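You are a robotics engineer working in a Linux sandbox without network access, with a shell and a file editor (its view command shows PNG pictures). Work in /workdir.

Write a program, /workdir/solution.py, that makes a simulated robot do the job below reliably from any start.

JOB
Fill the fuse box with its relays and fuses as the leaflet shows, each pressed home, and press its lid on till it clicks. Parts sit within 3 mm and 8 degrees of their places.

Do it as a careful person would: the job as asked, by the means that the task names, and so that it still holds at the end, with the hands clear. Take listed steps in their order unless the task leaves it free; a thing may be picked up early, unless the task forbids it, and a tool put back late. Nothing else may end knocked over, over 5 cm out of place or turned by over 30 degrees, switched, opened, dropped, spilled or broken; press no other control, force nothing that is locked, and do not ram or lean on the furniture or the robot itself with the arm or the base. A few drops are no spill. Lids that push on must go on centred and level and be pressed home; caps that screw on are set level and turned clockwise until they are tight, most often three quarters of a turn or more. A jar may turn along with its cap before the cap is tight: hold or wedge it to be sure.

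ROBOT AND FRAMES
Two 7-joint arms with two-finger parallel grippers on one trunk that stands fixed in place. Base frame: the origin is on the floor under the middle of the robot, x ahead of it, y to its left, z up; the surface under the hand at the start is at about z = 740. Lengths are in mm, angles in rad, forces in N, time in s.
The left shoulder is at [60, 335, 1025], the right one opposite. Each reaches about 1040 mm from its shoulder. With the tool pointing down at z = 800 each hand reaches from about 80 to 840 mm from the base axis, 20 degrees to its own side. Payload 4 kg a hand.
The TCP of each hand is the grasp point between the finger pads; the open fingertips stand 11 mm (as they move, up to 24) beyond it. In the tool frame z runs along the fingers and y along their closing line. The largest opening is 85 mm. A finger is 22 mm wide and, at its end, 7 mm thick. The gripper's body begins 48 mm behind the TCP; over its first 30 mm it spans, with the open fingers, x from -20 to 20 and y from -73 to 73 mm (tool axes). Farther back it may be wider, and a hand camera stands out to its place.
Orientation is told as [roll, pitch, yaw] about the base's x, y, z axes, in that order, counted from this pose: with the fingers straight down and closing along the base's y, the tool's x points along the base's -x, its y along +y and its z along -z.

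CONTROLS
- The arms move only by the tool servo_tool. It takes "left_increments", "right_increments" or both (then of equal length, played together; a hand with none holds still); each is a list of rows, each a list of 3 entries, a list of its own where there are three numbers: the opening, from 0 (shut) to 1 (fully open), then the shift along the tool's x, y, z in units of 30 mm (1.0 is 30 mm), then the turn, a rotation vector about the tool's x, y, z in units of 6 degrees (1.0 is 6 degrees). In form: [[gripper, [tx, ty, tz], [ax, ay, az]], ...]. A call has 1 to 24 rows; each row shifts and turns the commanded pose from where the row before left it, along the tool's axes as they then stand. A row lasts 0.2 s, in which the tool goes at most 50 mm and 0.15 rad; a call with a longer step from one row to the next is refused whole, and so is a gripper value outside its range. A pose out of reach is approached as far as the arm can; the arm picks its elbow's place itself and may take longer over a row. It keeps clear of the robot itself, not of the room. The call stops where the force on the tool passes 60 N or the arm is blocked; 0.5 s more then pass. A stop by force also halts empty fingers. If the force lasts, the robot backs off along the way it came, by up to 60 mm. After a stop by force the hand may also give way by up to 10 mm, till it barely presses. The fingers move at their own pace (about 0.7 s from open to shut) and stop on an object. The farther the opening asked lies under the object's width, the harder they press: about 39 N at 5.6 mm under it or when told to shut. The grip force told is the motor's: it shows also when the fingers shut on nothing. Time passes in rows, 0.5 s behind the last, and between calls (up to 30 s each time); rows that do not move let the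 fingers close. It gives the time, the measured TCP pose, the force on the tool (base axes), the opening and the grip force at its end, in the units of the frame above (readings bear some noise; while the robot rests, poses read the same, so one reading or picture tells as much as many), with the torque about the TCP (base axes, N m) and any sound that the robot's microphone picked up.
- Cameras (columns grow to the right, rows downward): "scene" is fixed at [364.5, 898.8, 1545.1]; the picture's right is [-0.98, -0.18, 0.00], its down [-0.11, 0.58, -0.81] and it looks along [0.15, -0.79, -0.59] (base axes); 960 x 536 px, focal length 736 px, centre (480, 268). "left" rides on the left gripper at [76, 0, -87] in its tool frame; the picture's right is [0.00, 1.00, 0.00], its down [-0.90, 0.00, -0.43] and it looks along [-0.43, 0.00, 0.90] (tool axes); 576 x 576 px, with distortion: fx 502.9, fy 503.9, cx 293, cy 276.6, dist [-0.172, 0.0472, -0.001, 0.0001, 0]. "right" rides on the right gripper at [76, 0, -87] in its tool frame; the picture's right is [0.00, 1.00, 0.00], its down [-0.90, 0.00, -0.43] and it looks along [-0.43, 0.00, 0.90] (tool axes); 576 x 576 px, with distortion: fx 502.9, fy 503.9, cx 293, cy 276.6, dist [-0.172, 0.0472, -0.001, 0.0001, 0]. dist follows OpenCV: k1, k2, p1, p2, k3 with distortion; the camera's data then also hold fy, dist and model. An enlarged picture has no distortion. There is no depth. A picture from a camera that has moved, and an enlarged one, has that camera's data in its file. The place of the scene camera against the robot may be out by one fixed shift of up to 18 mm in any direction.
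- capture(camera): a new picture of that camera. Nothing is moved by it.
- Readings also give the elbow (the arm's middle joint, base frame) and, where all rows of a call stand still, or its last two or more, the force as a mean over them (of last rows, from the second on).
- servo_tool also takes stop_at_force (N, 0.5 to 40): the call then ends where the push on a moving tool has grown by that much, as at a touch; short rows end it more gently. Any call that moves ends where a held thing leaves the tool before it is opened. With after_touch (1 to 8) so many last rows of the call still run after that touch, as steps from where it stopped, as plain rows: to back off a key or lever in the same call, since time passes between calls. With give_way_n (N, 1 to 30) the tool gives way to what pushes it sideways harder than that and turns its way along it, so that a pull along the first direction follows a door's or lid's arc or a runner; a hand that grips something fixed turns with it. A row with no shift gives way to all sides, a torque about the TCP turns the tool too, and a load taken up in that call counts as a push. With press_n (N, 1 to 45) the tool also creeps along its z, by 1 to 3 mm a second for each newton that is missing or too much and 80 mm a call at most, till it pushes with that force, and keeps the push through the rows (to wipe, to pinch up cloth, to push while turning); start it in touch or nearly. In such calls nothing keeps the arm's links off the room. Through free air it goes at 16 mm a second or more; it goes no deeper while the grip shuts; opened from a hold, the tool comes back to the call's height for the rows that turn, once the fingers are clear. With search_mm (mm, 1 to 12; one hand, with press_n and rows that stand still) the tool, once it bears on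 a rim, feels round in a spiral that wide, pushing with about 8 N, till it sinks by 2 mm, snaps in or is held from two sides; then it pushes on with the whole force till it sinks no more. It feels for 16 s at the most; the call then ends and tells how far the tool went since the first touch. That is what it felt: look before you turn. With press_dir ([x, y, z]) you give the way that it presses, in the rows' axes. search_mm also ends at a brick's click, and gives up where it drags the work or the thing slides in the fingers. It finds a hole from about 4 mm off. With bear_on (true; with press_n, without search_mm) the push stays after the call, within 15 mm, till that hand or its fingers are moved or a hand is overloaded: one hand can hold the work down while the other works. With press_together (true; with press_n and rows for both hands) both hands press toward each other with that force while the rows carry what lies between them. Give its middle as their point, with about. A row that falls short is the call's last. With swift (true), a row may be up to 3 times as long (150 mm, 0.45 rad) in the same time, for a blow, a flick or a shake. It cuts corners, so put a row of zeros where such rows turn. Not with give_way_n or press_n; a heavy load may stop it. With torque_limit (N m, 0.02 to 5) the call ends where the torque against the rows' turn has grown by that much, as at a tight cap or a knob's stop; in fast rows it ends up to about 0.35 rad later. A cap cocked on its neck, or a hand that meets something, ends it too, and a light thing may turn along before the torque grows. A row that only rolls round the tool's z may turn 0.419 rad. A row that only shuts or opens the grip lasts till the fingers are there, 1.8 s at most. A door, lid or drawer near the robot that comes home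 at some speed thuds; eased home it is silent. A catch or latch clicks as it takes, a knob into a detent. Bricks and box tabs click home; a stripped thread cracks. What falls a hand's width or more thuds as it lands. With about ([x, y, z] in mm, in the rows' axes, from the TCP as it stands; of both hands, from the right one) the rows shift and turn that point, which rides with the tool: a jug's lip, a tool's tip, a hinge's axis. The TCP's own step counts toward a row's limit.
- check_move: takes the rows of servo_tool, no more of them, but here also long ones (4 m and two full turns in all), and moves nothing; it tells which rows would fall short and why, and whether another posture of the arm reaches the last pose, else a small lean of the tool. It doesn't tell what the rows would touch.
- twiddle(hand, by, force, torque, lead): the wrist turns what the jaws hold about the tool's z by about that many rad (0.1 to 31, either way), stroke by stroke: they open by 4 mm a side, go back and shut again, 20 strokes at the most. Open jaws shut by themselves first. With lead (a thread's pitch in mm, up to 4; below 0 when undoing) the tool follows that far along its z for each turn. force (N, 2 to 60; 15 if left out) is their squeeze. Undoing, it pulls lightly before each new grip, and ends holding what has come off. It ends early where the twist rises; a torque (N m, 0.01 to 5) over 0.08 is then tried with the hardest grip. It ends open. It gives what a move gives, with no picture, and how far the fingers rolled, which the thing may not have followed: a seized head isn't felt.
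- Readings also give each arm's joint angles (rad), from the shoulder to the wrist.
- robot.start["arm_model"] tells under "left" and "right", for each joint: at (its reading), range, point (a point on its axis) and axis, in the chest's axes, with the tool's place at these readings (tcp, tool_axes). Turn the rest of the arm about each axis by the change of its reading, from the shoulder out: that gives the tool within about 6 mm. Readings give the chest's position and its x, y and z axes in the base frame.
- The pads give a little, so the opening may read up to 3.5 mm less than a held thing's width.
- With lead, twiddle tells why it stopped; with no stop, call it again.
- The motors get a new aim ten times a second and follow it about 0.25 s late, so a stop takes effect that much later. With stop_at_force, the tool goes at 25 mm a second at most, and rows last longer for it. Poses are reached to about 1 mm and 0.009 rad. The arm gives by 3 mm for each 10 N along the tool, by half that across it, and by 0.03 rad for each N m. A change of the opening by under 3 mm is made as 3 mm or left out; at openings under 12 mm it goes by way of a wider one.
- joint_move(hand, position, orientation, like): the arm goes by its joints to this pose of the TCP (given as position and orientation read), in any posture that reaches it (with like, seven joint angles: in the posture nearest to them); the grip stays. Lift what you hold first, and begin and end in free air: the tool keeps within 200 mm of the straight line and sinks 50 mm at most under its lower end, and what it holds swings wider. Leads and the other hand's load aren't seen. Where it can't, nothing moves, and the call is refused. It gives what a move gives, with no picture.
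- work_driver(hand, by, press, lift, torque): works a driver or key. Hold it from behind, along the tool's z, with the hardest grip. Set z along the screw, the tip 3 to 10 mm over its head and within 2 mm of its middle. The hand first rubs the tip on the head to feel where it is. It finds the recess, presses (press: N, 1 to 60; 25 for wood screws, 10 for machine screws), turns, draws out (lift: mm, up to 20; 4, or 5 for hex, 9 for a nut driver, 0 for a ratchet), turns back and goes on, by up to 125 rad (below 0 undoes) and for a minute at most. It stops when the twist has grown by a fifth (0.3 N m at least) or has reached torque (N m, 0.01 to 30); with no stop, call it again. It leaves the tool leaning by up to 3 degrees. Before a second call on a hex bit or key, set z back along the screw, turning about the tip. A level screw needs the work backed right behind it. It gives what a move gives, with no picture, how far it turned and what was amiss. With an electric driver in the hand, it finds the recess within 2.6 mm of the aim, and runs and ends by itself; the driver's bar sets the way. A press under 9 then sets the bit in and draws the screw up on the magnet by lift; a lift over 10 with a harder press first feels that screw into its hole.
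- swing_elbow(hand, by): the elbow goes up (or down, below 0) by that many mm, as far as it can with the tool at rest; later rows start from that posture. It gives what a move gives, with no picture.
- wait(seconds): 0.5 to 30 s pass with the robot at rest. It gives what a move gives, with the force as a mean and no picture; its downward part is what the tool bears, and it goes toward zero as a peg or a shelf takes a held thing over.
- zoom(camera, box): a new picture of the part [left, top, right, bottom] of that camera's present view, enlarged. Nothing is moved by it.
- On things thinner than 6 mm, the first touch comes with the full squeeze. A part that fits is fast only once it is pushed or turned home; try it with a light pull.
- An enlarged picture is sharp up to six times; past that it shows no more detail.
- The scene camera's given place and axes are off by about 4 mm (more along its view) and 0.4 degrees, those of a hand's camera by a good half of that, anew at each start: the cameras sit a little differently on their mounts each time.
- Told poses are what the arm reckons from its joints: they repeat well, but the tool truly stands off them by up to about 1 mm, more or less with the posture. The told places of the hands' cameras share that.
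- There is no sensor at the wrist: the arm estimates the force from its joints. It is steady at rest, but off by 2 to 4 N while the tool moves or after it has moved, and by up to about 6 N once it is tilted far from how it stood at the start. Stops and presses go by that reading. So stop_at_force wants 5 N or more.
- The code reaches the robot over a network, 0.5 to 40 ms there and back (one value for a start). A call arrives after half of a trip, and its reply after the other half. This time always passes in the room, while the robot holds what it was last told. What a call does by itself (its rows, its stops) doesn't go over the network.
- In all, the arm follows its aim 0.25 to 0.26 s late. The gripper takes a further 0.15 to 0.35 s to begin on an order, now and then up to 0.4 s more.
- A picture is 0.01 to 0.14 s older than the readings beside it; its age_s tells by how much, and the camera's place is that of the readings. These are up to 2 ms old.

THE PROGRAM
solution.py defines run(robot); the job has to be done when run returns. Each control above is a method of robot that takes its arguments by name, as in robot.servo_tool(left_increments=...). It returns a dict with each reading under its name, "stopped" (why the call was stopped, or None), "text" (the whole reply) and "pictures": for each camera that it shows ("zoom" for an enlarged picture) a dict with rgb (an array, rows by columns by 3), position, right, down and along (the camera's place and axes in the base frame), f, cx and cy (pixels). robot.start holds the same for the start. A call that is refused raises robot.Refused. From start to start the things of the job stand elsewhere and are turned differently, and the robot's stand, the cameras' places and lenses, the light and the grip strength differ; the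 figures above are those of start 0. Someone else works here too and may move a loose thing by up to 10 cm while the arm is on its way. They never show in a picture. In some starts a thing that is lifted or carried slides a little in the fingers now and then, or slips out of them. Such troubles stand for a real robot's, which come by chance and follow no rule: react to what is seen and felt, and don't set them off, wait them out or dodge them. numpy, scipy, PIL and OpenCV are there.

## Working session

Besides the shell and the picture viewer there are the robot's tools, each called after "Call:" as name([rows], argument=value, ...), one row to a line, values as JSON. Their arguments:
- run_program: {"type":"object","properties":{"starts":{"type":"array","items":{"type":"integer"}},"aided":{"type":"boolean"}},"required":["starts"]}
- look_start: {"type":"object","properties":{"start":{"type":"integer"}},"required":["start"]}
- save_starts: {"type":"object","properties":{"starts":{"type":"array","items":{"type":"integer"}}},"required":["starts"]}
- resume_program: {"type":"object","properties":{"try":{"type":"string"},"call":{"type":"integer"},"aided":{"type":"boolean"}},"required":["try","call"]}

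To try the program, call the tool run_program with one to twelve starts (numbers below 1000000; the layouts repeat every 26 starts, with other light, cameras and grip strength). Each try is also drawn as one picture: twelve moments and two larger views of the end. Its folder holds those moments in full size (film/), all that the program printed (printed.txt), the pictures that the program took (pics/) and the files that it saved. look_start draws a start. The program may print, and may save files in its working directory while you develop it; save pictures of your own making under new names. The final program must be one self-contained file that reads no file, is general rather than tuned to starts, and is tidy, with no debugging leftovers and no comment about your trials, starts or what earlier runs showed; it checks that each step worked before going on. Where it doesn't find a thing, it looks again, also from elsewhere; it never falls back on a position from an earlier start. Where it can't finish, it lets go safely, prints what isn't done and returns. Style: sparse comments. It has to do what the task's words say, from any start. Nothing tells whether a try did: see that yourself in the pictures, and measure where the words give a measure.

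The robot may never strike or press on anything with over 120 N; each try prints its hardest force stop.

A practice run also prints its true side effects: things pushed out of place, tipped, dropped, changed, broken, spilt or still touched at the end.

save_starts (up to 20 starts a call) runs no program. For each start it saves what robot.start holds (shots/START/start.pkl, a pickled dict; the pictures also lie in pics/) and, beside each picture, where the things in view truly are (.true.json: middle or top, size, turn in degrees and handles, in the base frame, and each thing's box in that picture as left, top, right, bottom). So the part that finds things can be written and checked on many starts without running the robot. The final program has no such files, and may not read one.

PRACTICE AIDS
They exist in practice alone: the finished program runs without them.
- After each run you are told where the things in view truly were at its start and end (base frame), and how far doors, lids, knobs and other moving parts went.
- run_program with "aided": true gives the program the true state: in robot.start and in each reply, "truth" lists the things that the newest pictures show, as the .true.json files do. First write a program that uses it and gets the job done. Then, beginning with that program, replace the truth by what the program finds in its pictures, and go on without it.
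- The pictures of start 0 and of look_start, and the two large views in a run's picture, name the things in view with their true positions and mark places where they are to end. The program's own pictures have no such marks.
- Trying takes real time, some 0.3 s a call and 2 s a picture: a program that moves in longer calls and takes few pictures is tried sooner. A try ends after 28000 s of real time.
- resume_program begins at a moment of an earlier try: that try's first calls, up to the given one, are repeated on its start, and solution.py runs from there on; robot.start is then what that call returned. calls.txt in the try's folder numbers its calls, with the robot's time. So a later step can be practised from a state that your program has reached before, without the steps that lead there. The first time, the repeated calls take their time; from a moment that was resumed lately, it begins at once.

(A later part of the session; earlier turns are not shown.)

Call:
run_program(starts=[76,77,96,101,81,82,83,84,86,88,89,90])

```text
start 76: the program ran to its end; ended at 1619 s after 784 calls; force stops 0; side effects: none; picture: runs/042_start76/film.png
truly, at the start (base frame, mm): black cube relay middle [752.0, -105.0, 754.0], turned -147.0 degrees; green cube relay middle [663.0, 78.0, 772.0], turned -90.0 degrees; black cube relay middle [712.0, -292.0, 762.0], turned -1.0 degrees; grey cube relay middle [695.0, 139.0, 756.0], turned 115.0 degrees; blue slim relay middle [695.0, -380.0, 756.0], turned 104.0 degrees; brown slim relay middle [731.0, -176.0, 748.0], turned 54.0 degrees; large orange fuse middle [503.0, -62.0, 752.0], turned -117.0 degrees; large red fuse middle [492.0, -5.0, 751.0], turned -2.0 degrees; large green fuse middle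 [439.0, -160.0, 744.0], turned -25.0 degrees; small red fuse middle [498.0, 53.0, 751.0], turned -166.0 degrees; small blue fuse middle [484.0, 94.0, 743.0], turned 176.0 degrees; small yellow fuse middle [576.0, 128.0, 743.0], turned 100.0 degrees; small white fuse middle [469.0, -78.0, 743.0], turned 45.0 degrees; small red fuse middle [563.0, -112.0, 751.0], turned -128.0 degrees; small purple fuse middle [453.0, -14.0, 743.0], turned 180.0 degrees; small blue fuse middle [509.0, -135.0, 751.0], turned -25.0 degrees
truly, at the end (base frame, mm): black cube relay middle [643.0, -174.0, 791.0], turned -90.0 degrees; green cube relay middle [643.0, -218.0, 791.0], turned -90.0 degrees; grey cube relay middle [643.0, -306.0, 791.0], turned -91.0 degrees; large orange fuse middle [600.0, -199.0, 784.0], turned -90.0 degrees; large red fuse middle [600.0, -239.0, 784.0], turned 90.0 degrees; small red fuse middle [561.0, -265.0, 784.0], turned 90.0 degrees; small blue fuse middle [561.0, -190.0, 784.0], turned -90.0 degrees; small yellow fuse middle [561.0, -215.0, 784.0], turned 90.0 degrees; small white fuse middle [561.0, -240.0, 784.0], turned 90.0 degrees; small purple fuse middle [561.0, -290.0, 784.0], turned 90.0 degrees; fuse box lid middle [600.0, -240.0, 802.0], turned -90.0 degrees; label feeder middle [626.0, 510.0, 777.0], turned -90.0 degrees; open fuse box middle [606.0, -240.0, 766.0], turned -90.0 degrees; blue kit board middle [605.0, -240.0, 752.0], turned -90.0 degrees

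start 77: the program ran to its end; ended at 1938 s after 937 calls; force stops 0; side effects: none; picture: runs/042_start77/film.png
truly, at the start (base frame, mm): black cube relay middle [763.0, -1.0, 754.0], turned -72.0 degrees; green cube relay middle [708.0, 69.0, 762.0], turned 13.0 degrees; black cube relay middle [728.0, -152.0, 758.0], turned 0.0 degrees; grey cube relay middle [719.0, 120.0, 762.0], turned 5.0 degrees; blue slim relay middle [755.0, -94.0, 748.0], turned -5.0 degrees; brown slim relay middle [647.0, -63.0, 756.0], turned 0.0 degrees; large orange fuse middle [485.0, -75.0, 749.0], turned 151.0 degrees; large red fuse middle [411.0, 20.0, 744.0], turned -14.0 degrees; large green fuse middle [534.0, 177.0, 748.0], turned -9.0 degrees; small red fuse middle [508.0, 35.0, 751.0], turned 166.0 degrees; small blue fuse middle [479.0, 89.0, 743.0], turned 148.0 degrees; small yellow fuse middle [450.0, -99.0, 743.0], turned -55.0 degrees; small white fuse middle [483.0, 180.0, 743.0], turned 113.0 degrees; small red fuse middle [475.0, 129.0, 743.0], turned 60.0 degrees; small purple fuse middle [461.0, 8.0, 743.0], turned 59.0 degrees; small blue fuse middle [575.0, -58.0, 751.0], turned 8.0 degrees
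truly, at the end (base frame, mm): green cube relay middle [642.0, -168.0, 791.0], turned -90.0 degrees; grey cube relay middle [642.0, -256.0, 791.0], turned -90.0 degrees; blue slim relay middle [599.0, -114.0, 791.0], turned -90.0 degrees; brown slim relay middle [600.0, -266.0, 791.0], turned -90.0 degrees; large red fuse middle [599.0, -189.0, 784.0], turned 90.0 degrees; large green fuse middle [599.0, -229.0, 784.0], turned 90.0 degrees; small red fuse middle [560.0, -215.0, 784.0], turned 90.0 degrees; small blue fuse middle [560.0, -140.0, 784.0], turned -90.0 degrees; small white fuse middle [560.0, -190.0, 784.0], turned -90.0 degrees; small red fuse middle [560.0, -115.0, 784.0], turned 90.0 degrees; small purple fuse middle [561.0, -240.0, 784.0], turned -90.0 degrees; fuse box lid middle [599.0, -190.0, 802.0], turned -90.0 degrees; return label middle [600.0, 560.0, 815.0], turned -90.0 degrees; label feeder middle [626.0, 560.0, 777.0], turned -90.0 degrees; open fuse box middle [605.0, -190.0, 766.0], turned -90.0 degrees; red tape gun middle [539.0, 710.0, 769.0], turned 0.0 degrees

start 96: the program ran to its end; ended at 2704 s after 1300 calls; force stops 0; side effects: none; picture: runs/042_start96/film.png
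truly, at the start (base frame, mm): black cube relay middle [807.0, 12.0, 754.0], turned -25.0 degrees; green cube relay middle [776.0, 80.0, 758.0], turned 0.0 degrees; black cube relay middle [791.0, -292.0, 754.0], turned 3.0 degrees; grey cube relay middle [713.0, 78.0, 772.0], turned -90.0 degrees; blue slim relay middle [761.0, 24.0, 756.0], turned 1.0 degrees; brown slim relay middle [758.0, -127.0, 756.0], turned -4.0 degrees; large orange fuse middle [554.0, 110.0, 752.0], turned 30.0 degrees; large red fuse middle [436.0, -68.0, 744.0], turned 136.0 degrees; large green fuse middle [484.0, 90.0, 744.0], turned 111.0 degrees; small red fuse middle [695.0, 180.0, 743.0], turned 142.0 degrees; small blue fuse middle [609.0, 185.0, 743.0], turned 109.0 degrees; small yellow fuse middle [521.0, 183.0, 743.0], turned -130.0 degrees; small white fuse middle [534.0, 157.0, 743.0], turned 94.0 degrees; small red fuse middle [554.0, 37.0, 751.0], turned -105.0 degrees; small purple fuse middle [521.0, -20.0, 743.0], turned -77.0 degrees; small blue fuse middle [567.0, 179.0, 743.0], turned -148.0 degrees
truly, at the end (base frame, mm): black cube relay middle [692.0, -212.0, 791.0], turned -91.0 degrees; green cube relay middle [692.0, -168.0, 791.0], turned -90.0 degrees; black cube relay middle [692.0, -124.0, 791.0], turned -91.0 degrees; grey cube relay middle [692.0, -256.0, 791.0], turned -90.0 degrees; blue slim relay middle [649.0, -114.0, 791.0], turned -90.0 degrees; brown slim relay middle [649.0, -266.0, 791.0], turned -90.0 degrees; large orange fuse middle [649.0, -150.0, 784.0], turned -90.0 degrees; large red fuse middle [649.0, -189.0, 784.0], turned -90.0 degrees; large green fuse middle [649.0, -229.0, 784.0], turned -90.0 degrees; small red fuse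 middle [610.0, -115.0, 784.0], turned -90.0 degrees; small blue fuse middle [611.0, -140.0, 788.0], turned -89.0 degrees; small yellow fuse middle [609.0, -165.0, 784.0], turned 90.0 degrees; small white fuse middle [610.0, -190.0, 784.0], turned -90.0 degrees; small red fuse middle [610.0, -215.0, 784.0], turned 90.0 degrees; small purple fuse middle [610.0, -240.0, 784.0], turned 90.0 degrees; small blue fuse middle [610.0, -265.0, 784.0], turned -90.0 degrees
OVER TIME ['blue small fuse', 'black lid']

start 101: the program ran to its end; ended at 1728 s after 835 calls; force stops 0; side effects: none; picture: runs/042_start101/film.png
truly, at the start (base frame, mm): black cube relay middle [749.0, -122.0, 754.0], turned 138.0 degrees; green cube relay middle [730.0, 69.0, 758.0], turned 8.0 degrees; black cube relay middle [736.0, 4.0, 756.0], turned 28.0 degrees; grey cube relay middle [735.0, 155.0, 754.0], turned -77.0 degrees; blue slim relay middle [667.0, -60.0, 756.0], turned 31.0 degrees; brown slim relay middle [725.0, -282.0, 752.0], turned 0.0 degrees; large orange fuse middle [499.0, -98.0, 752.0], turned 43.0 degrees; large red fuse middle [614.0, 185.0, 746.0], turned -23.0 degrees; large green fuse middle [477.0, 134.0, 748.0], turned 33.0 degrees; small red fuse middle [465.0, -54.0, 743.0], turned 73.0 degrees; small blue fuse middle [481.0, 62.0, 743.0], turned 54.0 degrees; small yellow fuse middle [473.0, 33.0, 743.0], turned -160.0 degrees; small white fuse middle [458.0, 173.0, 743.0], turned 146.0 degrees; small red fuse middle [507.0, 178.0, 743.0], turned 105.0 degrees; small purple fuse middle [451.0, -148.0, 743.0], turned 171.0 degrees; small blue fuse middle [507.0, 22.0, 751.0], turned 6.0 degrees
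truly, at the end (base frame, mm): green cube relay middle [643.0, -168.0, 791.0], turned -90.0 degrees; black cube relay middle [643.0, -211.0, 791.0], turned -90.0 degrees; grey cube relay middle [643.0, -256.0, 791.0], turned -91.0 degrees; blue slim relay middle [600.0, -114.0, 791.0], turned -90.0 degrees; large orange fuse middle [600.0, -149.0, 784.0], turned -90.0 degrees; large red fuse middle [600.0, -189.0, 784.0], turned -90.0 degrees; large green fuse middle [600.0, -229.0, 784.0], turned -90.0 degrees; small red fuse middle [561.0, -215.0, 784.0], turned 90.0 degrees; small blue fuse middle [561.0, -140.0, 784.0], turned 90.0 degrees; small yellow fuse middle [561.0, -165.0, 784.0], turned 90.0 degrees; small white fuse middle [561.0, -190.0, 784.0], turned -90.0 degrees; small red fuse middle [561.0, -115.0, 784.0], turned 90.0 degrees; small purple fuse middle [561.0, -240.0, 784.0], turned 90.0 degrees; small blue fuse middle [561.0, -265.0, 784.0], turned 90.0 degrees; fuse box lid middle [600.0, -190.0, 802.0], turned -90.0 degrees; label feeder middle [626.0, 560.0, 777.0], turned -90.0 degrees

start 81: the program ran to its end; ended at 1722 s after 821 calls; force stops 0; side effects: none; picture: runs/042_start81/film.png
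truly, at the start (base frame, mm): black cube relay middle [734.0, -151.0, 754.0], turned -111.0 degrees; green cube relay middle [735.0, 111.0, 758.0], turned 32.0 degrees; black cube relay middle [760.0, -96.0, 754.0], turned 97.0 degrees; grey cube relay middle [663.0, 78.0, 772.0], turned -90.0 degrees; blue slim relay middle [722.0, 14.0, 754.0], turned 0.0 degrees; brown slim relay middle [710.0, -94.0, 756.0], turned -19.0 degrees; large orange fuse middle [477.0, -87.0, 747.0], turned 122.0 degrees; large red fuse middle [358.0, 93.0, 744.0], turned 160.0 degrees; large green fuse middle [604.0, 96.0, 765.0], turned -90.0 degrees; small red fuse middle [600.0, 190.0, 743.0], turned 38.0 degrees; small blue fuse middle [507.0, 145.0, 751.0], turned 179.0 degrees; small yellow fuse middle [480.0, 76.0, 743.0], turned -158.0 degrees; small white fuse middle [454.0, 80.0, 743.0], turned 121.0 degrees; small red fuse middle [545.0, -70.0, 751.0], turned -139.0 degrees; small purple fuse middle [480.0, 106.0, 743.0], turned 75.0 degrees; small blue fuse middle [447.0, 8.0, 743.0], turned -4.0 degrees
truly, at the end (base frame, mm): black cube relay middle [642.0, -124.0, 792.0], turned -90.0 degrees; green cube relay middle [642.0, -168.0, 791.0], turned -91.0 degrees; grey cube relay middle [642.0, -256.0, 791.0], turned -90.0 degrees; blue slim relay middle [599.0, -114.0, 791.0], turned -90.0 degrees; brown slim relay middle [599.0, -266.0, 791.0], turned -90.0 degrees; large orange fuse middle [599.0, -150.0, 784.0], turned -90.0 degrees; large red fuse middle [599.0, -190.0, 784.0], turned 90.0 degrees; large green fuse middle [599.0, -230.0, 784.0], turned -90.0 degrees; small red fuse middle [560.0, -115.0, 784.0], turned 90.0 degrees; small blue fuse middle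 [560.0, -265.0, 784.0], turned 90.0 degrees; small yellow fuse middle [561.0, -165.0, 784.0], turned -90.0 degrees; small white fuse middle [561.0, -190.0, 784.0], turned 90.0 degrees; small red fuse middle [561.0, -215.0, 784.0], turned -90.0 degrees; small purple fuse middle [561.0, -240.0, 784.0], turned -90.0 degrees; small blue fuse middle [560.0, -140.0, 784.0], turned 90.0 degrees; fuse box lid middle [599.0, -190.0, 802.0], turned -90.0 degrees

start 82: the program ran to its end; ended at 1808 s after 888 calls; force stops 0; side effects: none; picture: runs/042_start82/film.png
truly, at the start (base frame, mm): black cube relay middle [737.0, -45.0, 754.0], turned 143.0 degrees; green cube relay middle [708.0, 46.0, 762.0], turned -9.0 degrees; black cube relay middle [744.0, -128.0, 758.0], turned 95.0 degrees; grey cube relay middle [667.0, 188.0, 756.0], turned 101.0 degrees; blue slim relay middle [704.0, -22.0, 756.0], turned 29.0 degrees; brown slim relay middle [645.0, -63.0, 756.0], turned -173.0 degrees; large orange fuse middle [502.0, 145.0, 752.0], turned -154.0 degrees; large red fuse middle [500.0, -13.0, 752.0], turned 15.0 degrees; large green fuse middle [446.0, -122.0, 744.0], turned 128.0 degrees; small red fuse middle [603.0, 57.0, 757.0], turned -3.0 degrees; small blue fuse middle [454.0, 127.0, 743.0], turned -80.0 degrees; small yellow fuse middle [511.0, -56.0, 751.0], turned -142.0 degrees; small white fuse middle [497.0, 88.0, 751.0], turned 35.0 degrees; small red fuse middle [451.0, 31.0, 743.0], turned -9.0 degrees; small purple fuse middle [486.0, 19.0, 749.0], turned 174.0 degrees; small blue fuse middle [517.0, 183.0, 743.0], turned 48.0 degrees
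truly, at the end (base frame, mm): black cube relay middle [642.0, -124.0, 791.0], turned -92.0 degrees; green cube relay middle [642.0, -168.0, 791.0], turned -90.0 degrees; grey cube relay middle [643.0, -256.0, 791.0], turned -91.0 degrees; blue slim relay middle [599.0, -114.0, 791.0], turned -90.0 degrees; brown slim relay middle [600.0, -266.0, 792.0], turned -90.0 degrees; large orange fuse middle [599.0, -149.0, 784.0], turned -90.0 degrees; large red fuse middle [599.0, -189.0, 784.0], turned 90.0 degrees; small red fuse middle [560.0, -115.0, 784.0], turned -90.0 degrees; small blue fuse middle [561.0, -265.0, 784.0], turned 90.0 degrees; small white fuse middle [561.0, -190.0, 784.0], turned 90.0 degrees; small red fuse middle [561.0, -215.0, 784.0], turned 90.0 degrees; small purple fuse middle [561.0, -240.0, 784.0], turned -90.0 degrees; small blue fuse middle [560.0, -140.0, 784.0], turned 90.0 degrees; fuse box lid middle [599.0, -190.0, 802.0], turned -90.0 degrees; return label middle [600.0, 560.0, 815.0], turned -90.0 degrees; label feeder middle [626.0, 560.0, 777.0], turned -90.0 degrees

start 83: the program ran to its end; ended at 1970 s after 1007 calls; force stops 0; side effects: none; picture: runs/042_start83/film.png
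truly, at the start (base frame, mm): black cube relay middle [781.0, -155.0, 758.0], turned -2.0 degrees; green cube relay middle [701.0, 205.0, 758.0], turned 146.0 degrees; black cube relay middle [803.0, -57.0, 754.0], turned 31.0 degrees; grey cube relay middle [754.0, 112.0, 762.0], turned 12.0 degrees; blue slim relay middle [678.0, -65.0, 756.0], turned -104.0 degrees; brown slim relay middle [655.0, 16.0, 772.0], turned -90.0 degrees; large orange fuse middle [437.0, 75.0, 744.0], turned -89.0 degrees; large red fuse middle [552.0, 36.0, 752.0], turned 3.0 degrees; large green fuse middle [583.0, -68.0, 752.0], turned 102.0 degrees; small red fuse middle [499.0, -53.0, 743.0], turned -1.0 degrees; small blue fuse middle [595.0, 180.0, 743.0], turned 31.0 degrees; small yellow fuse middle [564.0, -9.0, 751.0], turned -14.0 degrees; small white fuse middle [551.0, 154.0, 751.0], turned 157.0 degrees; small red fuse middle [688.0, 177.0, 743.0], turned -136.0 degrees; small purple fuse middle [620.0, 186.0, 743.0], turned -152.0 degrees; small blue fuse middle [503.0, 23.0, 743.0], turned 148.0 degrees
truly, at the end (base frame, mm): green cube relay middle [693.0, -168.0, 791.0], turned -90.0 degrees; grey cube relay middle [693.0, -256.0, 791.0], turned -91.0 degrees; blue slim relay middle [649.0, -113.0, 792.0], turned -90.0 degrees; brown slim relay middle [650.0, -265.0, 791.0], turned -90.0 degrees; large orange fuse middle [650.0, -149.0, 784.0], turned -90.0 degrees; large red fuse middle [650.0, -190.0, 784.0], turned -90.0 degrees; large green fuse middle [650.0, -229.0, 784.0], turned 90.0 degrees; small blue fuse middle [611.0, -139.0, 784.0], turned 90.0 degrees; small yellow fuse middle [611.0, -164.0, 784.0], turned 90.0 degrees; small white fuse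 middle [611.0, -189.0, 784.0], turned 90.0 degrees; small red fuse middle [612.0, -114.0, 784.0], turned -90.0 degrees; small purple fuse middle [611.0, -239.0, 784.0], turned 90.0 degrees; small blue fuse middle [610.0, -264.0, 784.0], turned 90.0 degrees; fuse box lid middle [650.0, -189.0, 802.0], turned -90.0 degrees; return label middle [650.0, 560.0, 815.0], turned -90.0 degrees; label feeder middle [676.0, 560.0, 777.0], turned -90.0 degrees

start 84: the program ran to its end; ended at 2145 s after 1069 calls; force stops 0; side effects: none; picture: runs/042_start84/film.png
truly, at the start (base frame, mm): black cube relay middle [798.0, 80.0, 754.0], turned -148.0 degrees; green cube relay middle [792.0, 137.0, 754.0], turned -152.0 degrees; black cube relay middle [794.0, -86.0, 754.0], turned 37.0 degrees; grey cube relay middle [713.0, 128.0, 772.0], turned -90.0 degrees; blue slim relay middle [759.0, -164.0, 756.0], turned -4.0 degrees; brown slim relay middle [795.0, -27.0, 748.0], turned 39.0 degrees; large orange fuse middle [621.0, 222.0, 747.0], turned -179.0 degrees; large red fuse middle [689.0, 234.0, 744.0], turned -126.0 degrees; large green fuse middle [399.0, 123.0, 744.0], turned -11.0 degrees; small red fuse middle [535.0, 30.0, 753.0], turned 112.0 degrees; small blue fuse middle [526.0, 80.0, 743.0], turned -133.0 degrees; small yellow fuse middle [548.0, 50.0, 751.0], turned 24.0 degrees; small white fuse middle [504.0, 92.0, 743.0], turned 126.0 degrees; small red fuse middle [560.0, 130.0, 751.0], turned 143.0 degrees; small purple fuse middle [567.0, 222.0, 746.0], turned 60.0 degrees; small blue fuse middle [535.0, -32.0, 743.0], turned -82.0 degrees
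truly, at the end (base frame, mm): black cube relay middle [693.0, -162.0, 791.0], turned -91.0 degrees; green cube relay middle [693.0, -118.0, 791.0], turned -91.0 degrees; grey cube relay middle [693.0, -206.0, 791.0], turned -90.0 degrees; brown slim relay middle [650.0, -216.0, 792.0], turned -90.0 degrees; large orange fuse middle [650.0, -99.0, 784.0], turned 90.0 degrees; large red fuse middle [650.0, -140.0, 784.0], turned 90.0 degrees; large green fuse middle [650.0, -179.0, 784.0], turned 90.0 degrees; small red fuse middle [611.0, -165.0, 784.0], turned 90.0 degrees; small blue fuse middle [611.0, -215.0, 784.0], turned 90.0 degrees; small yellow fuse middle [611.0, -115.0, 784.0], turned -90.0 degrees; small white fuse middle [611.0, -140.0, 784.0], turned 90.0 degrees; small red fuse middle [611.0, -65.0, 784.0], turned 90.0 degrees; small purple fuse middle [611.0, -190.0, 784.0], turned -90.0 degrees; fuse box lid middle [650.0, -140.0, 802.0], turned -90.0 degrees; return label middle [650.0, 610.0, 815.0], turned -90.0 degrees; label feeder middle [676.0, 610.0, 777.0], turned -90.0 degrees

start 86: the program ran to its end; ended at 1788 s after 864 calls; force stops 0; side effects: none; picture: runs/042_start86/film.png
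truly, at the start (base frame, mm): black cube relay middle [683.0, 33.0, 762.0], turned -60.0 degrees; green cube relay middle [713.0, 228.0, 772.0], turned -90.0 degrees; black cube relay middle [793.0, 130.0, 754.0], turned -132.0 degrees; grey cube relay middle [776.0, 242.0, 760.0], turned 9.0 degrees; blue slim relay middle [809.0, 63.0, 748.0], turned 84.0 degrees; brown slim relay middle [801.0, -32.0, 748.0], turned 79.0 degrees; large orange fuse middle [529.0, 43.0, 747.0], turned -23.0 degrees; large red fuse middle [595.0, 283.0, 747.0], turned -132.0 degrees; large green fuse middle [539.0, 173.0, 750.0], turned -177.0 degrees; small red fuse middle [535.0, 202.0, 746.0], turned -45.0 degrees; small blue fuse middle [511.0, 275.0, 743.0], turned -48.0 degrees; small yellow fuse middle [551.0, 238.0, 751.0], turned 174.0 degrees; small white fuse middle [539.0, -45.0, 747.0], turned -180.0 degrees; small red fuse middle [503.0, -4.0, 743.0], turned -54.0 degrees; small purple fuse middle [565.0, 115.0, 751.0], turned 93.0 degrees; small blue fuse middle [654.0, 236.0, 759.0], turned -1.0 degrees
truly, at the end (base frame, mm): black cube relay middle [692.0, -112.0, 791.0], turned -90.0 degrees; green cube relay middle [692.0, -68.0, 791.0], turned -91.0 degrees; black cube relay middle [692.0, -24.0, 792.0], turned -90.0 degrees; grey cube relay middle [692.0, -156.0, 791.0], turned -91.0 degrees; brown slim relay middle [649.0, -166.0, 791.0], turned -90.0 degrees; large orange fuse middle [649.0, -49.0, 784.0], turned -90.0 degrees; large red fuse middle [649.0, -89.0, 784.0], turned -90.0 degrees; large green fuse middle [649.0, -129.0, 784.0], turned -90.0 degrees; small red fuse middle [610.0, -115.0, 784.0], turned -90.0 degrees; small blue fuse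 middle [610.0, -165.0, 784.0], turned 90.0 degrees; small yellow fuse middle [611.0, -65.0, 784.0], turned 90.0 degrees; small red fuse middle [611.0, -15.0, 784.0], turned -90.0 degrees; small purple fuse middle [610.0, -140.0, 784.0], turned 90.0 degrees; small blue fuse middle [610.0, -40.0, 784.0], turned 90.0 degrees; fuse box lid middle [649.0, -90.0, 802.0], turned -90.0 degrees; return label middle [650.0, 660.0, 815.0], turned -90.0 degrees

start 88: the program ran to its end; ended at 1616 s after 775 calls; force stops 0; side effects: none; picture: runs/042_start88/film.png
truly, at the start (base frame, mm): black cube relay middle [713.0, 128.0, 772.0], turned -90.0 degrees; green cube relay middle [768.0, 149.0, 762.0], turned 0.0 degrees; black cube relay middle [796.0, -2.0, 754.0], turned 82.0 degrees; grey cube relay middle [713.0, 178.0, 772.0], turned -90.0 degrees; blue slim relay middle [767.0, 57.0, 756.0], turned 0.0 degrees; brown slim relay middle [790.0, -56.0, 748.0], turned -71.0 degrees; large orange fuse middle [451.0, 123.0, 744.0], turned -148.0 degrees; large red fuse middle [551.0, 179.0, 752.0], turned -14.0 degrees; large green fuse middle [630.0, 289.0, 744.0], turned -60.0 degrees; small red fuse middle [513.0, 290.0, 743.0], turned -102.0 degrees; small blue fuse middle [521.0, 150.0, 743.0], turned 21.0 degrees; small yellow fuse middle [499.0, -16.0, 743.0], turned -150.0 degrees; small white fuse middle [655.0, 228.0, 768.0], turned 43.0 degrees; small red fuse middle [549.0, -28.0, 751.0], turned 164.0 degrees; small purple fuse middle [515.0, 85.0, 743.0], turned 111.0 degrees; small blue fuse middle [553.0, 81.0, 751.0], turned -2.0 degrees
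truly, at the end (base frame, mm): black cube relay middle [693.0, -111.0, 791.0], turned -90.0 degrees; green cube relay middle [693.0, -68.0, 791.0], turned -90.0 degrees; grey cube relay middle [693.0, -156.0, 791.0], turned -91.0 degrees; brown slim relay middle [650.0, -166.0, 791.0], turned -90.0 degrees; large orange fuse middle [650.0, -49.0, 784.0], turned 90.0 degrees; large red fuse middle [650.0, -89.0, 784.0], turned -90.0 degrees; large green fuse middle [650.0, -129.0, 784.0], turned -90.0 degrees; small red fuse middle [611.0, -115.0, 784.0], turned 90.0 degrees; small blue fuse middle [612.0, -40.0, 784.0], turned 90.0 degrees; small yellow fuse middle [611.0, -65.0, 784.0], turned 90.0 degrees; small white fuse middle [612.0, -90.0, 784.0], turned -90.0 degrees; small red fuse middle [611.0, -15.0, 784.0], turned 90.0 degrees; small purple fuse middle [611.0, -140.0, 784.0], turned 90.0 degrees; small blue fuse middle [611.0, -165.0, 784.0], turned 90.0 degrees; fuse box lid middle [650.0, -90.0, 802.0], turned -90.0 degrees; return label middle [650.0, 660.0, 815.0], turned -90.0 degrees

start 89: the program ran to its end; ended at 1564 s after 791 calls; force stops 0; side effects: none; picture: runs/042_start89/film.png
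truly, at the start (base frame, mm): black cube relay middle [718.0, 20.0, 762.0], turned -11.0 degrees; green cube relay middle [663.0, 228.0, 772.0], turned -90.0 degrees; black cube relay middle [757.0, -146.0, 754.0], turned -100.0 degrees; grey cube relay middle [710.0, 193.0, 762.0], turned 3.0 degrees; blue slim relay middle [729.0, 87.0, 748.0], turned 130.0 degrees; brown slim relay middle [729.0, -31.0, 748.0], turned -91.0 degrees; large orange fuse middle [491.0, 176.0, 752.0], turned 78.0 degrees; large red fuse middle [396.0, 14.0, 744.0], turned 34.0 degrees; large green fuse middle [340.0, 164.0, 744.0], turned -15.0 degrees; small red fuse middle [454.0, 165.0, 743.0], turned -2.0 degrees; small blue fuse middle [507.0, 69.0, 751.0], turned 48.0 degrees; small yellow fuse middle [458.0, 255.0, 743.0], turned -4.0 degrees; small white fuse middle [460.0, -14.0, 743.0], turned -46.0 degrees; small red fuse middle [476.0, 14.0, 743.0], turned -129.0 degrees; small purple fuse middle [511.0, 245.0, 751.0], turned 156.0 degrees; small blue fuse middle [529.0, 278.0, 743.0], turned 98.0 degrees
truly, at the end (base frame, mm): green cube relay middle [643.0, -69.0, 792.0], turned -90.0 degrees; grey cube relay middle [643.0, -156.0, 791.0], turned -89.0 degrees; blue slim relay middle [600.0, -14.0, 791.0], turned -90.0 degrees; large orange fuse middle [600.0, -50.0, 784.0], turned 90.0 degrees; small red fuse middle [561.0, -115.0, 784.0], turned 90.0 degrees; small yellow fuse middle [561.0, -65.0, 784.0], turned 90.0 degrees; small purple fuse middle [561.0, -140.0, 784.0], turned 90.0 degrees; small blue fuse middle [561.0, -40.0, 784.0], turned 90.0 degrees; fuse box lid middle [600.0, -90.0, 802.0], turned -90.0 degrees; return label middle [600.0,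 660.0, 815.0], turned -90.0 degrees; label feeder middle [626.0, 660.0, 777.0], turned -90.0 degrees; open fuse box middle [606.0, -90.0, 766.0], turned -90.0 degrees; blue t-shirt middle [758.0, -592.0, 784.0], its own corners (two of the hem, then the upper outer ends) [[750.0, -498.0, 743.0], [777.0, -602.0, 742.0], [629.0, -511.0, 752.0], [817.0, -523.0, 741.0]], the middle of its top edge [726.0, -702.0, 744.0], 12% lying open

start 90: the program ran to its end; ended at 1691 s after 827 calls; force stops 0; side effects: none; picture: runs/042_start90/film.png
truly, at the start (base frame, mm): black cube relay middle [663.0, 78.0, 772.0], turned -90.0 degrees; green cube relay middle [745.0, 109.0, 754.0], turned -156.0 degrees; black cube relay middle [728.0, 44.0, 759.0], turned 0.0 degrees; grey cube relay middle [717.0, 242.0, 754.0], turned 51.0 degrees; blue slim relay middle [714.0, -254.0, 756.0], turned 18.0 degrees; brown slim relay middle [718.0, -56.0, 756.0], turned 20.0 degrees; large orange fuse middle [460.0, 213.0, 744.0], turned 2.0 degrees; large red fuse middle [604.0, 184.0, 765.0], turned -90.0 degrees; large green fuse middle [437.0, 74.0, 744.0], turned 84.0 degrees; small red fuse middle [553.0, -8.0, 751.0], turned 23.0 degrees; small blue fuse middle [509.0, 95.0, 751.0], turned 111.0 degrees; small yellow fuse middle [486.0, 54.0, 746.0], turned 137.0 degrees; small white fuse middle [448.0, 162.0, 743.0], turned -1.0 degrees; small red fuse middle [499.0, 166.0, 751.0], turned 155.0 degrees; small purple fuse middle [625.0, 235.0, 743.0], turned -40.0 degrees; small blue fuse middle [537.0, 231.0, 743.0], turned 0.0 degrees
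truly, at the end (base frame, mm): black cube relay middle [643.0, -162.0, 791.0], turned -90.0 degrees; green cube relay middle [642.0, -118.0, 791.0], turned -90.0 degrees; black cube relay middle [643.0, -74.0, 791.0], turned -90.0 degrees; grey cube relay middle [643.0, -206.0, 791.0], turned -90.0 degrees; large orange fuse middle [600.0, -100.0, 784.0], turned 90.0 degrees; large red fuse middle [600.0, -141.0, 784.0], turned -90.0 degrees; small white fuse middle [561.0, -140.0, 784.0], turned 90.0 degrees; small red fuse middle [560.0, -165.0, 784.0], turned -90.0 degrees; small purple fuse middle [561.0, -190.0, 784.0], turned 90.0 degrees; small blue fuse middle [561.0, -90.0, 784.0], turned 90.0 degrees; fuse box lid middle [600.0, -140.0, 802.0], turned -90.0 degrees; return label middle [600.0, 610.0, 815.0], turned -90.0 degrees; label feeder middle [626.0, 610.0, 777.0], turned -90.0 degrees; open fuse box middle [606.0, -140.0, 766.0], turned -90.0 degrees; red tape gun middle [539.0, 760.0, 769.0], turned 0.0 degrees; blue kit board middle [605.0, -140.0, 752.0], turned -90.0 degrees
```

```bash
cd /workdir; for d in runs/042_*; do echo $d $(grep -c TROUBLE $d/debug.txt) $(grep -c BUG $d/debug.txt) $(tail -1 $d/debug.txt) $(cat $d/printed.txt); done; cat runs/042_*/debug.txt | grep TROUBLE | sed -E 's/(black|dark green|grey|blue|brown|orange|red|green|yellow|white|purple) //; s/ [0-9.]+ *$//' | sort | uniq -c | sort -rn; grep -nE "^[a-z]|TROUBLE" runs/042_start96/debug.txt | cut -c1-140
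```

```text
runs/042_start101 1 0 END 1728.3 cpu 108.498518 rss 394
runs/042_start76 0 0 END 1618.8 cpu 110.628928003 rss 383
runs/042_start77 5 0 END 1938.4 cpu 162.998151623 rss 391
runs/042_start81 2 0 END 1721.6 cpu 128.260943306 rss 394
runs/042_start82 6 0 END 1807.6 cpu 137.169562655 rss 392
runs/042_start83 12 0 END 1970.0 cpu 152.832124198 rss 394
runs/042_start84 12 0 END 2145.3 cpu 178.226722298 rss 389
runs/042_start86 1 0 END 1787.5 cpu 128.492895456 rss 395
runs/042_start88 0 0 END 1615.5 cpu 93.468086815 rss 384
runs/042_start89 1 0 END 1564.3 cpu 93.858760865 rss 407
runs/042_start90 1 0 END 1690.9 cpu 142.908058452 rss 393
runs/042_start96 14 0 END 2703.5 cpu 228.786921378 rss 391 OVER TIME ['blue small fuse', 'black lid']
     16   TROUBLE the fingers did not close on the small fuse
      9   TROUBLE the cube relay is no longer where it was
      8   TROUBLE the small fuse has slipped out of the fingers
      5   TROUBLE the small fuse is no longer where it was
      5   TROUBLE the small fuse does not come along
      5   TROUBLE the slim relay is no longer where it was
      2   TROUBLE the small fuse does not click
      2   TROUBLE the large fuse has slipped out of the fingers
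      1   TROUBLE the slim relay does not come along
      1   TROUBLE the fingers did not close on the large fuse
      1   TROUBLE the cube relay has slipped out of the fingers
1:box 0.7200742363929749 [ 647. -190.  784.]
2:calibration [ 648.09 -189.54  784.05] [-0.   -0.01 -2.96] [('l', array([-0.29, -1.18,  1.61, -2.68, -1.2 ,  4.25])), ('r', array([ 1.63,  
5:found [('black cube relay', [789.0, -287.0, 754.0], 0.66), ('dark green cube relay', [772.0, 77.0, 760.0], 0.64), ('black cube relay', [80
6:dark green cube relay [772.38  76.98 759.59] t 81.8
25:black cube relay [802.03  14.68 753.61] t 214.2
41:grey cube relay [713.18  78.25 777.55] t 292.1
52:black cube relay [ 789.16 -287.04  753.71] t 332.3
72:blue slim relay [760.94  18.69 755.3 ] t 448.6
94:brown slim relay [ 757.8  -121.44  755.14] t 544.8
115:red large fuse [439.86 -62.23 744.54] t 684.6
129:green large fuse [490.52  93.08 744.45] t 764.2
143:orange large fuse [557.07 104.77 752.55] t 856.9
159:  TROUBLE the orange large fuse has slipped out of the fingers 977.5 
179:red small fuse [697.01 177.9  742.64] t 1108.8
193:blue small fuse [607.76 182.34 742.24] t 1199.2
205:  TROUBLE the blue small fuse has slipped out of the fingers 1277.7 
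220:  TROUBLE the blue small fuse has slipped out of the fingers 1387.6 
248:  TROUBLE the blue small fuse does not click 1532.4 
264:  TROUBLE the blue small fuse does not click 1640.5 
270:  TROUBLE the blue small fuse is no longer where it was 1652.0 
282:  TROUBLE the blue small fuse is no longer where it was 1687.5 
294:  TROUBLE the blue small fuse is no longer where it was 1722.2 
306:  TROUBLE the blue small fuse is no longer where it was 1758.5 
307:purple small fuse [519.92 -16.21 742.87] t 1758.5
321:yellow small fuse [523.08 186.46 742.56] t 1848.1
340:  TROUBLE the yellow small fuse has slipped out of the fingers 1964.1 
357:blue small fuse [570.48 181.1  742.41] t 2079.7
376:white small fuse [534.23 154.41 742.71] t 2214.6
391:  TROUBLE the fingers did not close on the white small fuse 2315.7 
398:  TROUBLE the fingers did not close on the white small fuse 2365.2 
415:red small fuse [554.12  40.91 750.62] t 2484.2
434:blue small fuse [ 609.63 -139.13  790.26] t 2606.6
449:  TROUBLE the fingers did not close on the blue small fuse 2661.8 
455:  TROUBLE the blue small fuse is no longer where it was 2671.4 
```

```bash
cd /workdir; sed -n '193,306p;434,470p' runs/042_start96/debug.txt | grep -v -E "free |costs " | sed -E 's/ +/ /g; s/\[ /[/g; s/ \]/]/g' | cut -c1-200
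```

```text
blue small fuse [607.76 182.34 742.24] t 1199.2
 #35 study shift [-0.36 -0.86 0.44] turn [0.05 -0.04 -0.22] flip 179 match 0.69 lead 0.100
 pick left 3.3 w 19.1 bite 3.1 spare 5.5 tilt 0.0
 grasp off [-0.45 -0.13 0.45] [0.17 0.59 0.25] [0.24 0.23 -0.35] F [-1.6, -0.9, -1.1] [-1.3, -0.2, -0.5] width 19.2 of 19.1 asked 17.0 grip 16.9 False
 #36 held shift [1.01 1.56 0.79] turn [-0.15 3. 0.71] flip 0 match 0.85 lead 0.098
 hand over to right 2.3 w 5.1 bite 4.7 giver bite 2.7
 grasp off [0.35 -0.04 0.67] [-0.52 -0.25 0.08] [-0.52 -0.25 0.08] F [2.5, -0.8, -1.8] [2.5, -0.7, -1.9] width 5.1 of 5.1 asked 0 grip 35.3 False
 heard thud 1277.7
 travel stopped right stopped in row 21 (right hand): the held thing left the tool; the commanded pose is now the measured one [608.08 -139.35 856.85] [494.8 -71.8 868.8] [596.22 31.22 66.21 -2.43] [-
 TROUBLE the blue small fuse has slipped out of the fingers 1277.7 
 candidates [([443.0, -125.0, 744.0], 0.63), ([585.0, -139.0, 790.0], -0.04), ([550.0, -189.0, 744.0], -0.58), ([550.0, -192.0, 744.0], -0.59), ([551.0, -191.0, 744.0], -0.61)]
 #37 study shift [-0.45 -0.05 -1.3] turn [0.66 0.05 -0.17] flip 0 match 0.76 lead 0.100
 #38 study shift [1.01 1.06 -0.62] turn [-0. 0. -1.04] flip 179 match 0.75 lead 0.100
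 pick left 3.5 w 19.1 bite 3.1 spare 5.5 tilt 0.0
 grasp off [0.86 -0.28 0.18] [-0.47 0.16 -0.72] [-0.69 0.15 -0.92] F [-0.5, 1.1, -0.5] [-0.9, 1.1, 0.3] width 19.2 of 19.1 asked 17.0 grip 17.7 False
 #39 held shift [0.94 2.11 -0.15] turn [-0.6 1.89 0.73] flip 179 match 0.71 lead 0.088
 hand over to right 2.3 w 5.1 bite 4.7 giver bite 2.0
 grasp off [0.31 0.25 -0.13] [0.09 -0.15 -0.25] [0.09 -0.15 -0.25] F [3.6, -0.3, 0.2] [2.9, 0.0, 0.0] width 5.1 of 5.1 asked 0 grip 35.0 False
 heard thud 1387.6
 travel stopped right stopped in row 10 (right hand): the held thing left the tool; the commanded pose is now the measured one [606.82 -139.34 857.24] [445.3 -42.2 869.2] [595.96 31.1 66.34 -2.43] [-0
 TROUBLE the blue small fuse has slipped out of the fingers 1387.6 
 candidates [([451.0, -8.0, 744.0], 0.69), ([582.0, -140.0, 792.0], 0.01), ([551.0, -157.0, 742.0], -0.49), ([551.0, -151.0, 744.0], -0.51), ([551.0, -153.0, 743.0], -0.54)]
 #40 study shift [3.75 0.97 -1.47] turn [-0.66 -0.84 3.88] flip 180 match -0.69 lead 0.011
 candidates [([486.0, 14.0, 753.0], 0.3), (None, 0.0), ([473.0, 22.0, 765.0], -0.14), ([457.0, 12.0, 773.0], -0.21), ([449.0, 9.0, 782.0], -0.25)]
 #41 restudy shift [44.57 23.46 2.42] turn [0.6 89.19 5.69] flip 180 match 0.50 lead 0.002
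 candidates [([495.0, 11.0, 754.0], 0.22)]
 #42 study shift [5.26 4.38 -7.66] turn [-22.22 14.39 -34.69] flip 180 match 0.04 lead 0.024
 candidates [([502.0, 17.0, 743.0], 0.91), (None, 0.0), (None, 0.0), (None, 0.0), (None, 0.0)]
 #43 restudy shift [7.59 6.76 -11.2] turn [-16.11 -79.35 -29.27] flip 0 match 0.77 lead 0.100
 #44 study shift [0.56 -0.47 -0.03] turn [-0. -0. 1.48] flip 179 match 0.59 lead 0.100
 pick left 4.4 w 19.1 bite 3.4 spare 3.5 tilt 0.0
 grasp off [-0.33 0.73 0.53] [0.01 -0.19 0.33] [0.12 -0. -0.97] F [-1.5, 1.7, 1.9] [-2.1, 2.5, 4.0] width 19.2 of 19.1 asked 16.7 grip 17.4 False
 #45 held shift [-1.8 -0.65 1.82] turn [0.19 -3.4 0.1] flip 180 match 0.87 lead 0.086
 hand over to right 2.3 w 5.1 bite 4.7 giver bite 1.7
 grasp off [-0.17 0.3 1.04] [0.27 0.49 -0.82] [1.33 -0.35 -0.71] F [0.9, 0.8, 1.8] [0.8, 0.3, 1.4] width 5.1 of 5.1 asked 0 grip 35.3 False
 box [0.75 -0.07 0.57] [-0.21 1.98 1.84] 0.5
 over [0.08 0.36 -13.5] [-1.79 6.57 3.13] tilt 0.0 bite 4.1 grip 36.1
 touch 3.5 of 9.4 [0.0, -0.1, 6.7] False
 push 2.7 [0.18 0.76 -0.] [0.5, -1.3, 5.1] False
 press from 2.7 right True False
 pressed 2.3 [0.2, -0.4, 3.0] [1.84 -0.14] False
 TROUBLE the blue small fuse does not click 1532.4 
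 #46 study shift [1.35 0.02 -1.64] turn [0.01 -0.11 1.21] flip 179 match 0.64 lead 0.006
 pick right 3.8 w 5.1 bite 6.2 spare 5.5 tilt 15.0
 grasp off [0.27 0.53 0.85] [-0.77 -0.19 0.4] [-0.8 -0.19 0.3] F [-0.7, 1.6, 0.0] [-0.6, 1.4, 0.2] width 5.1 of 5.1 asked 0 grip 34.9 False
 #47 held shift [-0.36 1.76 0.43] turn [-0.97 2.07 1.5] flip 0 match 0.53 lead 0.002
 hand over to left 3.3 w 5.1 bite 5.2 giver bite 5.6
 grasp off [0.44 -0.7 -0.22] [-0.08 0.55 0.04] [-0.07 0.64 0.14] F [1.6, 0.1, -0.4] [1.2, 0.0, -0.5] width 5.1 of 5.1 asked 0 grip 35.2 False
 box [0.96 -0.15 0.09] [0.72 1.35 -0.84] 0.45
 over [-5.91 -0.26 -12.21] [-4.3 5.93 2.06] tilt 26.0 bite 5.5 grip 34.6
 touch 0.1 of 9.4 [-0.6, -1.8, 0.3] False
 push -1.6 [0.48 -0.17 -0.23] [1.2, -2.3, 2.0] False
 press from 5.7 right True False
 pressed 5.5 [0.1, 0.3, 4.0] [0.86 1.99] False
 TROUBLE the blue small fuse does not click 1640.5 
 #48 study shift [0.11 -0.02 -1.33] turn [-0.04 -0.08 -0.4] flip 179 match 0.34 lead 0.002
 candidates [([640.0, -115.0, 795.0], 0.37), ([610.0, -140.0, 790.0], 0.29), ([628.0, -109.0, 796.0], 0.27), (None, 0.0), ([590.0, -137.0, 787.0], -0.1)]
 #49 restudy shift [0.11 -0.02 -1.33] turn [-0.04 -0.08 -0.4] flip 179 match 0.34 lead 0.002
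 TROUBLE the blue small fuse is no longer where it was 1652.0 
 candidates [([611.0, -140.0, 789.0], 0.3), ([708.0, -24.0, 761.0], 0.16), ([587.0, -263.0, 790.0], 0.03), ([587.0, -138.0, 790.0], 0.01), ([652.0, -114.0, 794.0], -0.0)]
 #50 study shift [-1.36 0.79 0.67] turn [-0.43 -0.05 -0.01] flip 179 match 0.54 lead 0.006
 candidates [([611.0, -139.0, 790.0], 0.49), ([612.0, -139.0, 790.0], 0.49), ([580.0, -139.0, 795.0], 0.29), ([577.0, -151.0, 797.0], 0.27), (None, 0.0)]
 #51 restudy shift [-1.36 0.79 0.67] turn [-0.43 -0.05 -0.01] flip 179 match 0.54 lead 0.006
 #52 study shift [-0.1 -0.67 0.19] turn [0. -0. -0.74] flip 0 match 0.27 lead 0.006
 candidates [([640.0, -115.0, 795.0], 0.32), ([607.0, -140.0, 790.0], 0.25), (None, 0.0), (None, 0.0), (None, 0.0)]
 #53 restudy shift [0.16 -0.99 -0.49] turn [3.27 -0.82 -0.77] flip 179 match 0.38 lead 0.020
 TROUBLE the blue small fuse is no longer where it was 1687.5 
 candidates [([611.0, -140.0, 790.0], 0.32), ([587.0, -263.0, 790.0], 0.02), ([655.0, -111.0, 794.0], 0.02), ([587.0, -138.0, 790.0], 0.0), ([645.0, -115.0, 794.0], -0.0)]
 #54 study shift [-1.35 0.76 0.66] turn [-0.33 -0.05 -0.25] flip 179 match 0.53 lead 0.008
 candidates [([612.0, -140.0, 789.0], 0.49), ([607.0, -139.0, 789.0], 0.38), ([578.0, -135.0, 797.0], 0.35), ([577.0, -151.0, 797.0], 0.27), (None, 0.0)]
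 #55 restudy shift [-0.39 0.58 0.06] turn [-1.01 -1.08 -0.46] flip 180 match 0.61 lead 0.011
 #56 study shift [-0.27 -0.35 -0.36] turn [0.7 0.93 -0.42] flip 0 match 0.32 lead 0.003
 candidates [([610.0, -140.0, 790.0], 0.33), ([639.0, -114.0, 795.0], 0.28), ([611.0, -140.0, 789.0], 0.27), ([584.0, -140.0, 793.0], 0.07), ([610.0, -113.0, 798.0], 0.05)]
 #57 restudy shift [-0.91 -0.62 0.66] turn [8.47 -2.11 6.44] flip 180 match 0.38 lead 0.001
 TROUBLE the blue small fuse is no longer where it was 1722.2 
 candidates [([611.0, -140.0, 790.0], 0.29), ([708.0, -25.0, 762.0], 0.05), ([587.0, -263.0, 790.0], 0.03), ([655.0, -112.0, 794.0], 0.0), ([587.0, -138.0, 790.0], -0.0)]
 #58 study shift [-1.07 0.93 0.45] turn [-0.31 0.11 -0.86] flip 179 match 0.54 lead 0.006
 candidates [([610.0, -139.0, 790.0], 0.5), ([612.0, -140.0, 790.0], 0.5), ([578.0, -135.0, 797.0], 0.33), ([577.0, -150.0, 797.0], 0.27), ([601.0, -137.0, 793.0], 0.18)]
 #59 restudy shift [-1.07 0.93 0.45] turn [-0.31 0.11 -0.86] flip 179 match 0.54 lead 0.006
 #60 study shift [0.49 -0.68 -0.1] turn [0. 0. -1.27] flip 180 match 0.23 lead 0.009
 candidates [([610.0, -140.0, 790.0], 0.29), ([640.0, -115.0, 795.0], 0.28), (None, 0.0), (None, 0.0), (None, 0.0)]
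 #61 restudy shift [0.5 -0.61 -0.01] turn [0. 0. -1.11] flip 0 match 0.24 lead 0.003
 TROUBLE the blue small fuse is no longer where it was 1758.5 
blue small fuse [609.63 -139.13 790.26] t 2606.6
 candidates [([612.0, -140.0, 790.0], 0.26), ([709.0, -24.0, 761.0], 0.18), ([587.0, -263.0, 790.0], 0.01), ([587.0, -139.0, 790.0], 0.0), ([653.0, -112.0, 794.0], -0.0)]
 #85 study shift [0.58 0.59 0.49] turn [-0.75 0.03 -1.94] flip 179 match 0.47 lead 0.008
 candidates [([613.0, -140.0, 789.0], 0.5), ([609.0, -140.0, 790.0], 0.41), ([644.0, -117.0, 788.0], 0.33), ([586.0, -110.0, 788.0], 0.07), ([635.0, -114.0, 787.0], 0.06)]
 #86 restudy shift [0.58 0.57 0.4] turn [-0.75 0.03 -1.96] flip 180 match 0.48 lead 0.011
 #87 study shift [-1.55 -0.32 0.15] turn [0. -0. 2.36] flip 0 match 0.48 lead 0.021
 candidates [([612.0, -140.0, 791.0], 0.57), ([639.0, -115.0, 794.0], 0.41), ([585.0, -138.0, 786.0], 0.02), ([582.0, -170.0, 744.0], -0.34), ([580.0, -167.0, 744.0], -0.34)]
 #88 restudy shift [-1.55 -0.32 0.15] turn [0. -0. 2.36] flip 0 match 0.48 lead 0.021
 pick right 3.8 w 5.1 bite 6.2 spare 5.5 tilt 15.0
 grasp off [0.43 -0.41 0.35] [-0.02 0.28 0.68] [-0.6 0.07 -1.13] F [0.5, 1.4, 1.6] [-0.3, 2.0, 2.2] width 0.8 of 5.1 asked 0 grip 30.4 False
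 grasp failed off [0.43 -0.41 0.35] [-0.02 0.28 0.68] F [0.5, 1.4, 1.6] False
 TROUBLE the fingers did not close on the blue small fuse 2661.8 
 #89 study shift [0.25 0.01 -0.12] turn [0. -0. -0.26] flip 0 match 0.21 lead 0.020
 candidates [([640.0, -115.0, 795.0], 0.28), ([610.0, -140.0, 790.0], 0.28), ([582.0, -137.0, 789.0], 0.05), (None, 0.0), (None, 0.0)]
 #90 restudy shift [0.25 0.01 -0.12] turn [0. -0. -0.26] flip 0 match 0.21 lead 0.020
 TROUBLE the blue small fuse is no longer where it was 2671.4 
 candidates [([613.0, -140.0, 790.0], 0.26), ([646.0, -114.0, 794.0], -0.0), ([586.0, -263.0, 790.0], -0.0), ([652.0, -112.0, 794.0], -0.01), ([586.0, -138.0, 790.0], -0.01)]
 #91 study shift [-1.6 0.2 -0.01] turn [-0.44 -0.12 -1.86] flip 180 match 0.33 lead 0.007
 candidates [([643.0, -119.0, 795.0], 0.37), ([612.0, -140.0, 790.0], 0.36), ([589.0, -166.0, 791.0], 0.09), ([587.0, -138.0, 791.0], 0.04), (None, 0.0)]
 #92 restudy shift [-1.6 0.2 -0.01] turn [-0.44 -0.12 -1.86] flip 180 match 0.33 lead 0.007
END 2703.5 cpu 228.786921378 rss 391
```

```bash
cd /workdir; python - <<'E'
import cv2,numpy as np
ims=[cv2.imread(f'runs/042_start96/crops{i}.jpg') for i in range(4)]
print([i.shape for i in ims])
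a=np.vstack(ims); cv2.imwrite('view/c.png',a[200*8:200*16])
E
```

```text
[(1200, 1600, 3), (1200, 1600, 3), (1200, 1600, 3), (1000, 1600, 3)]
```

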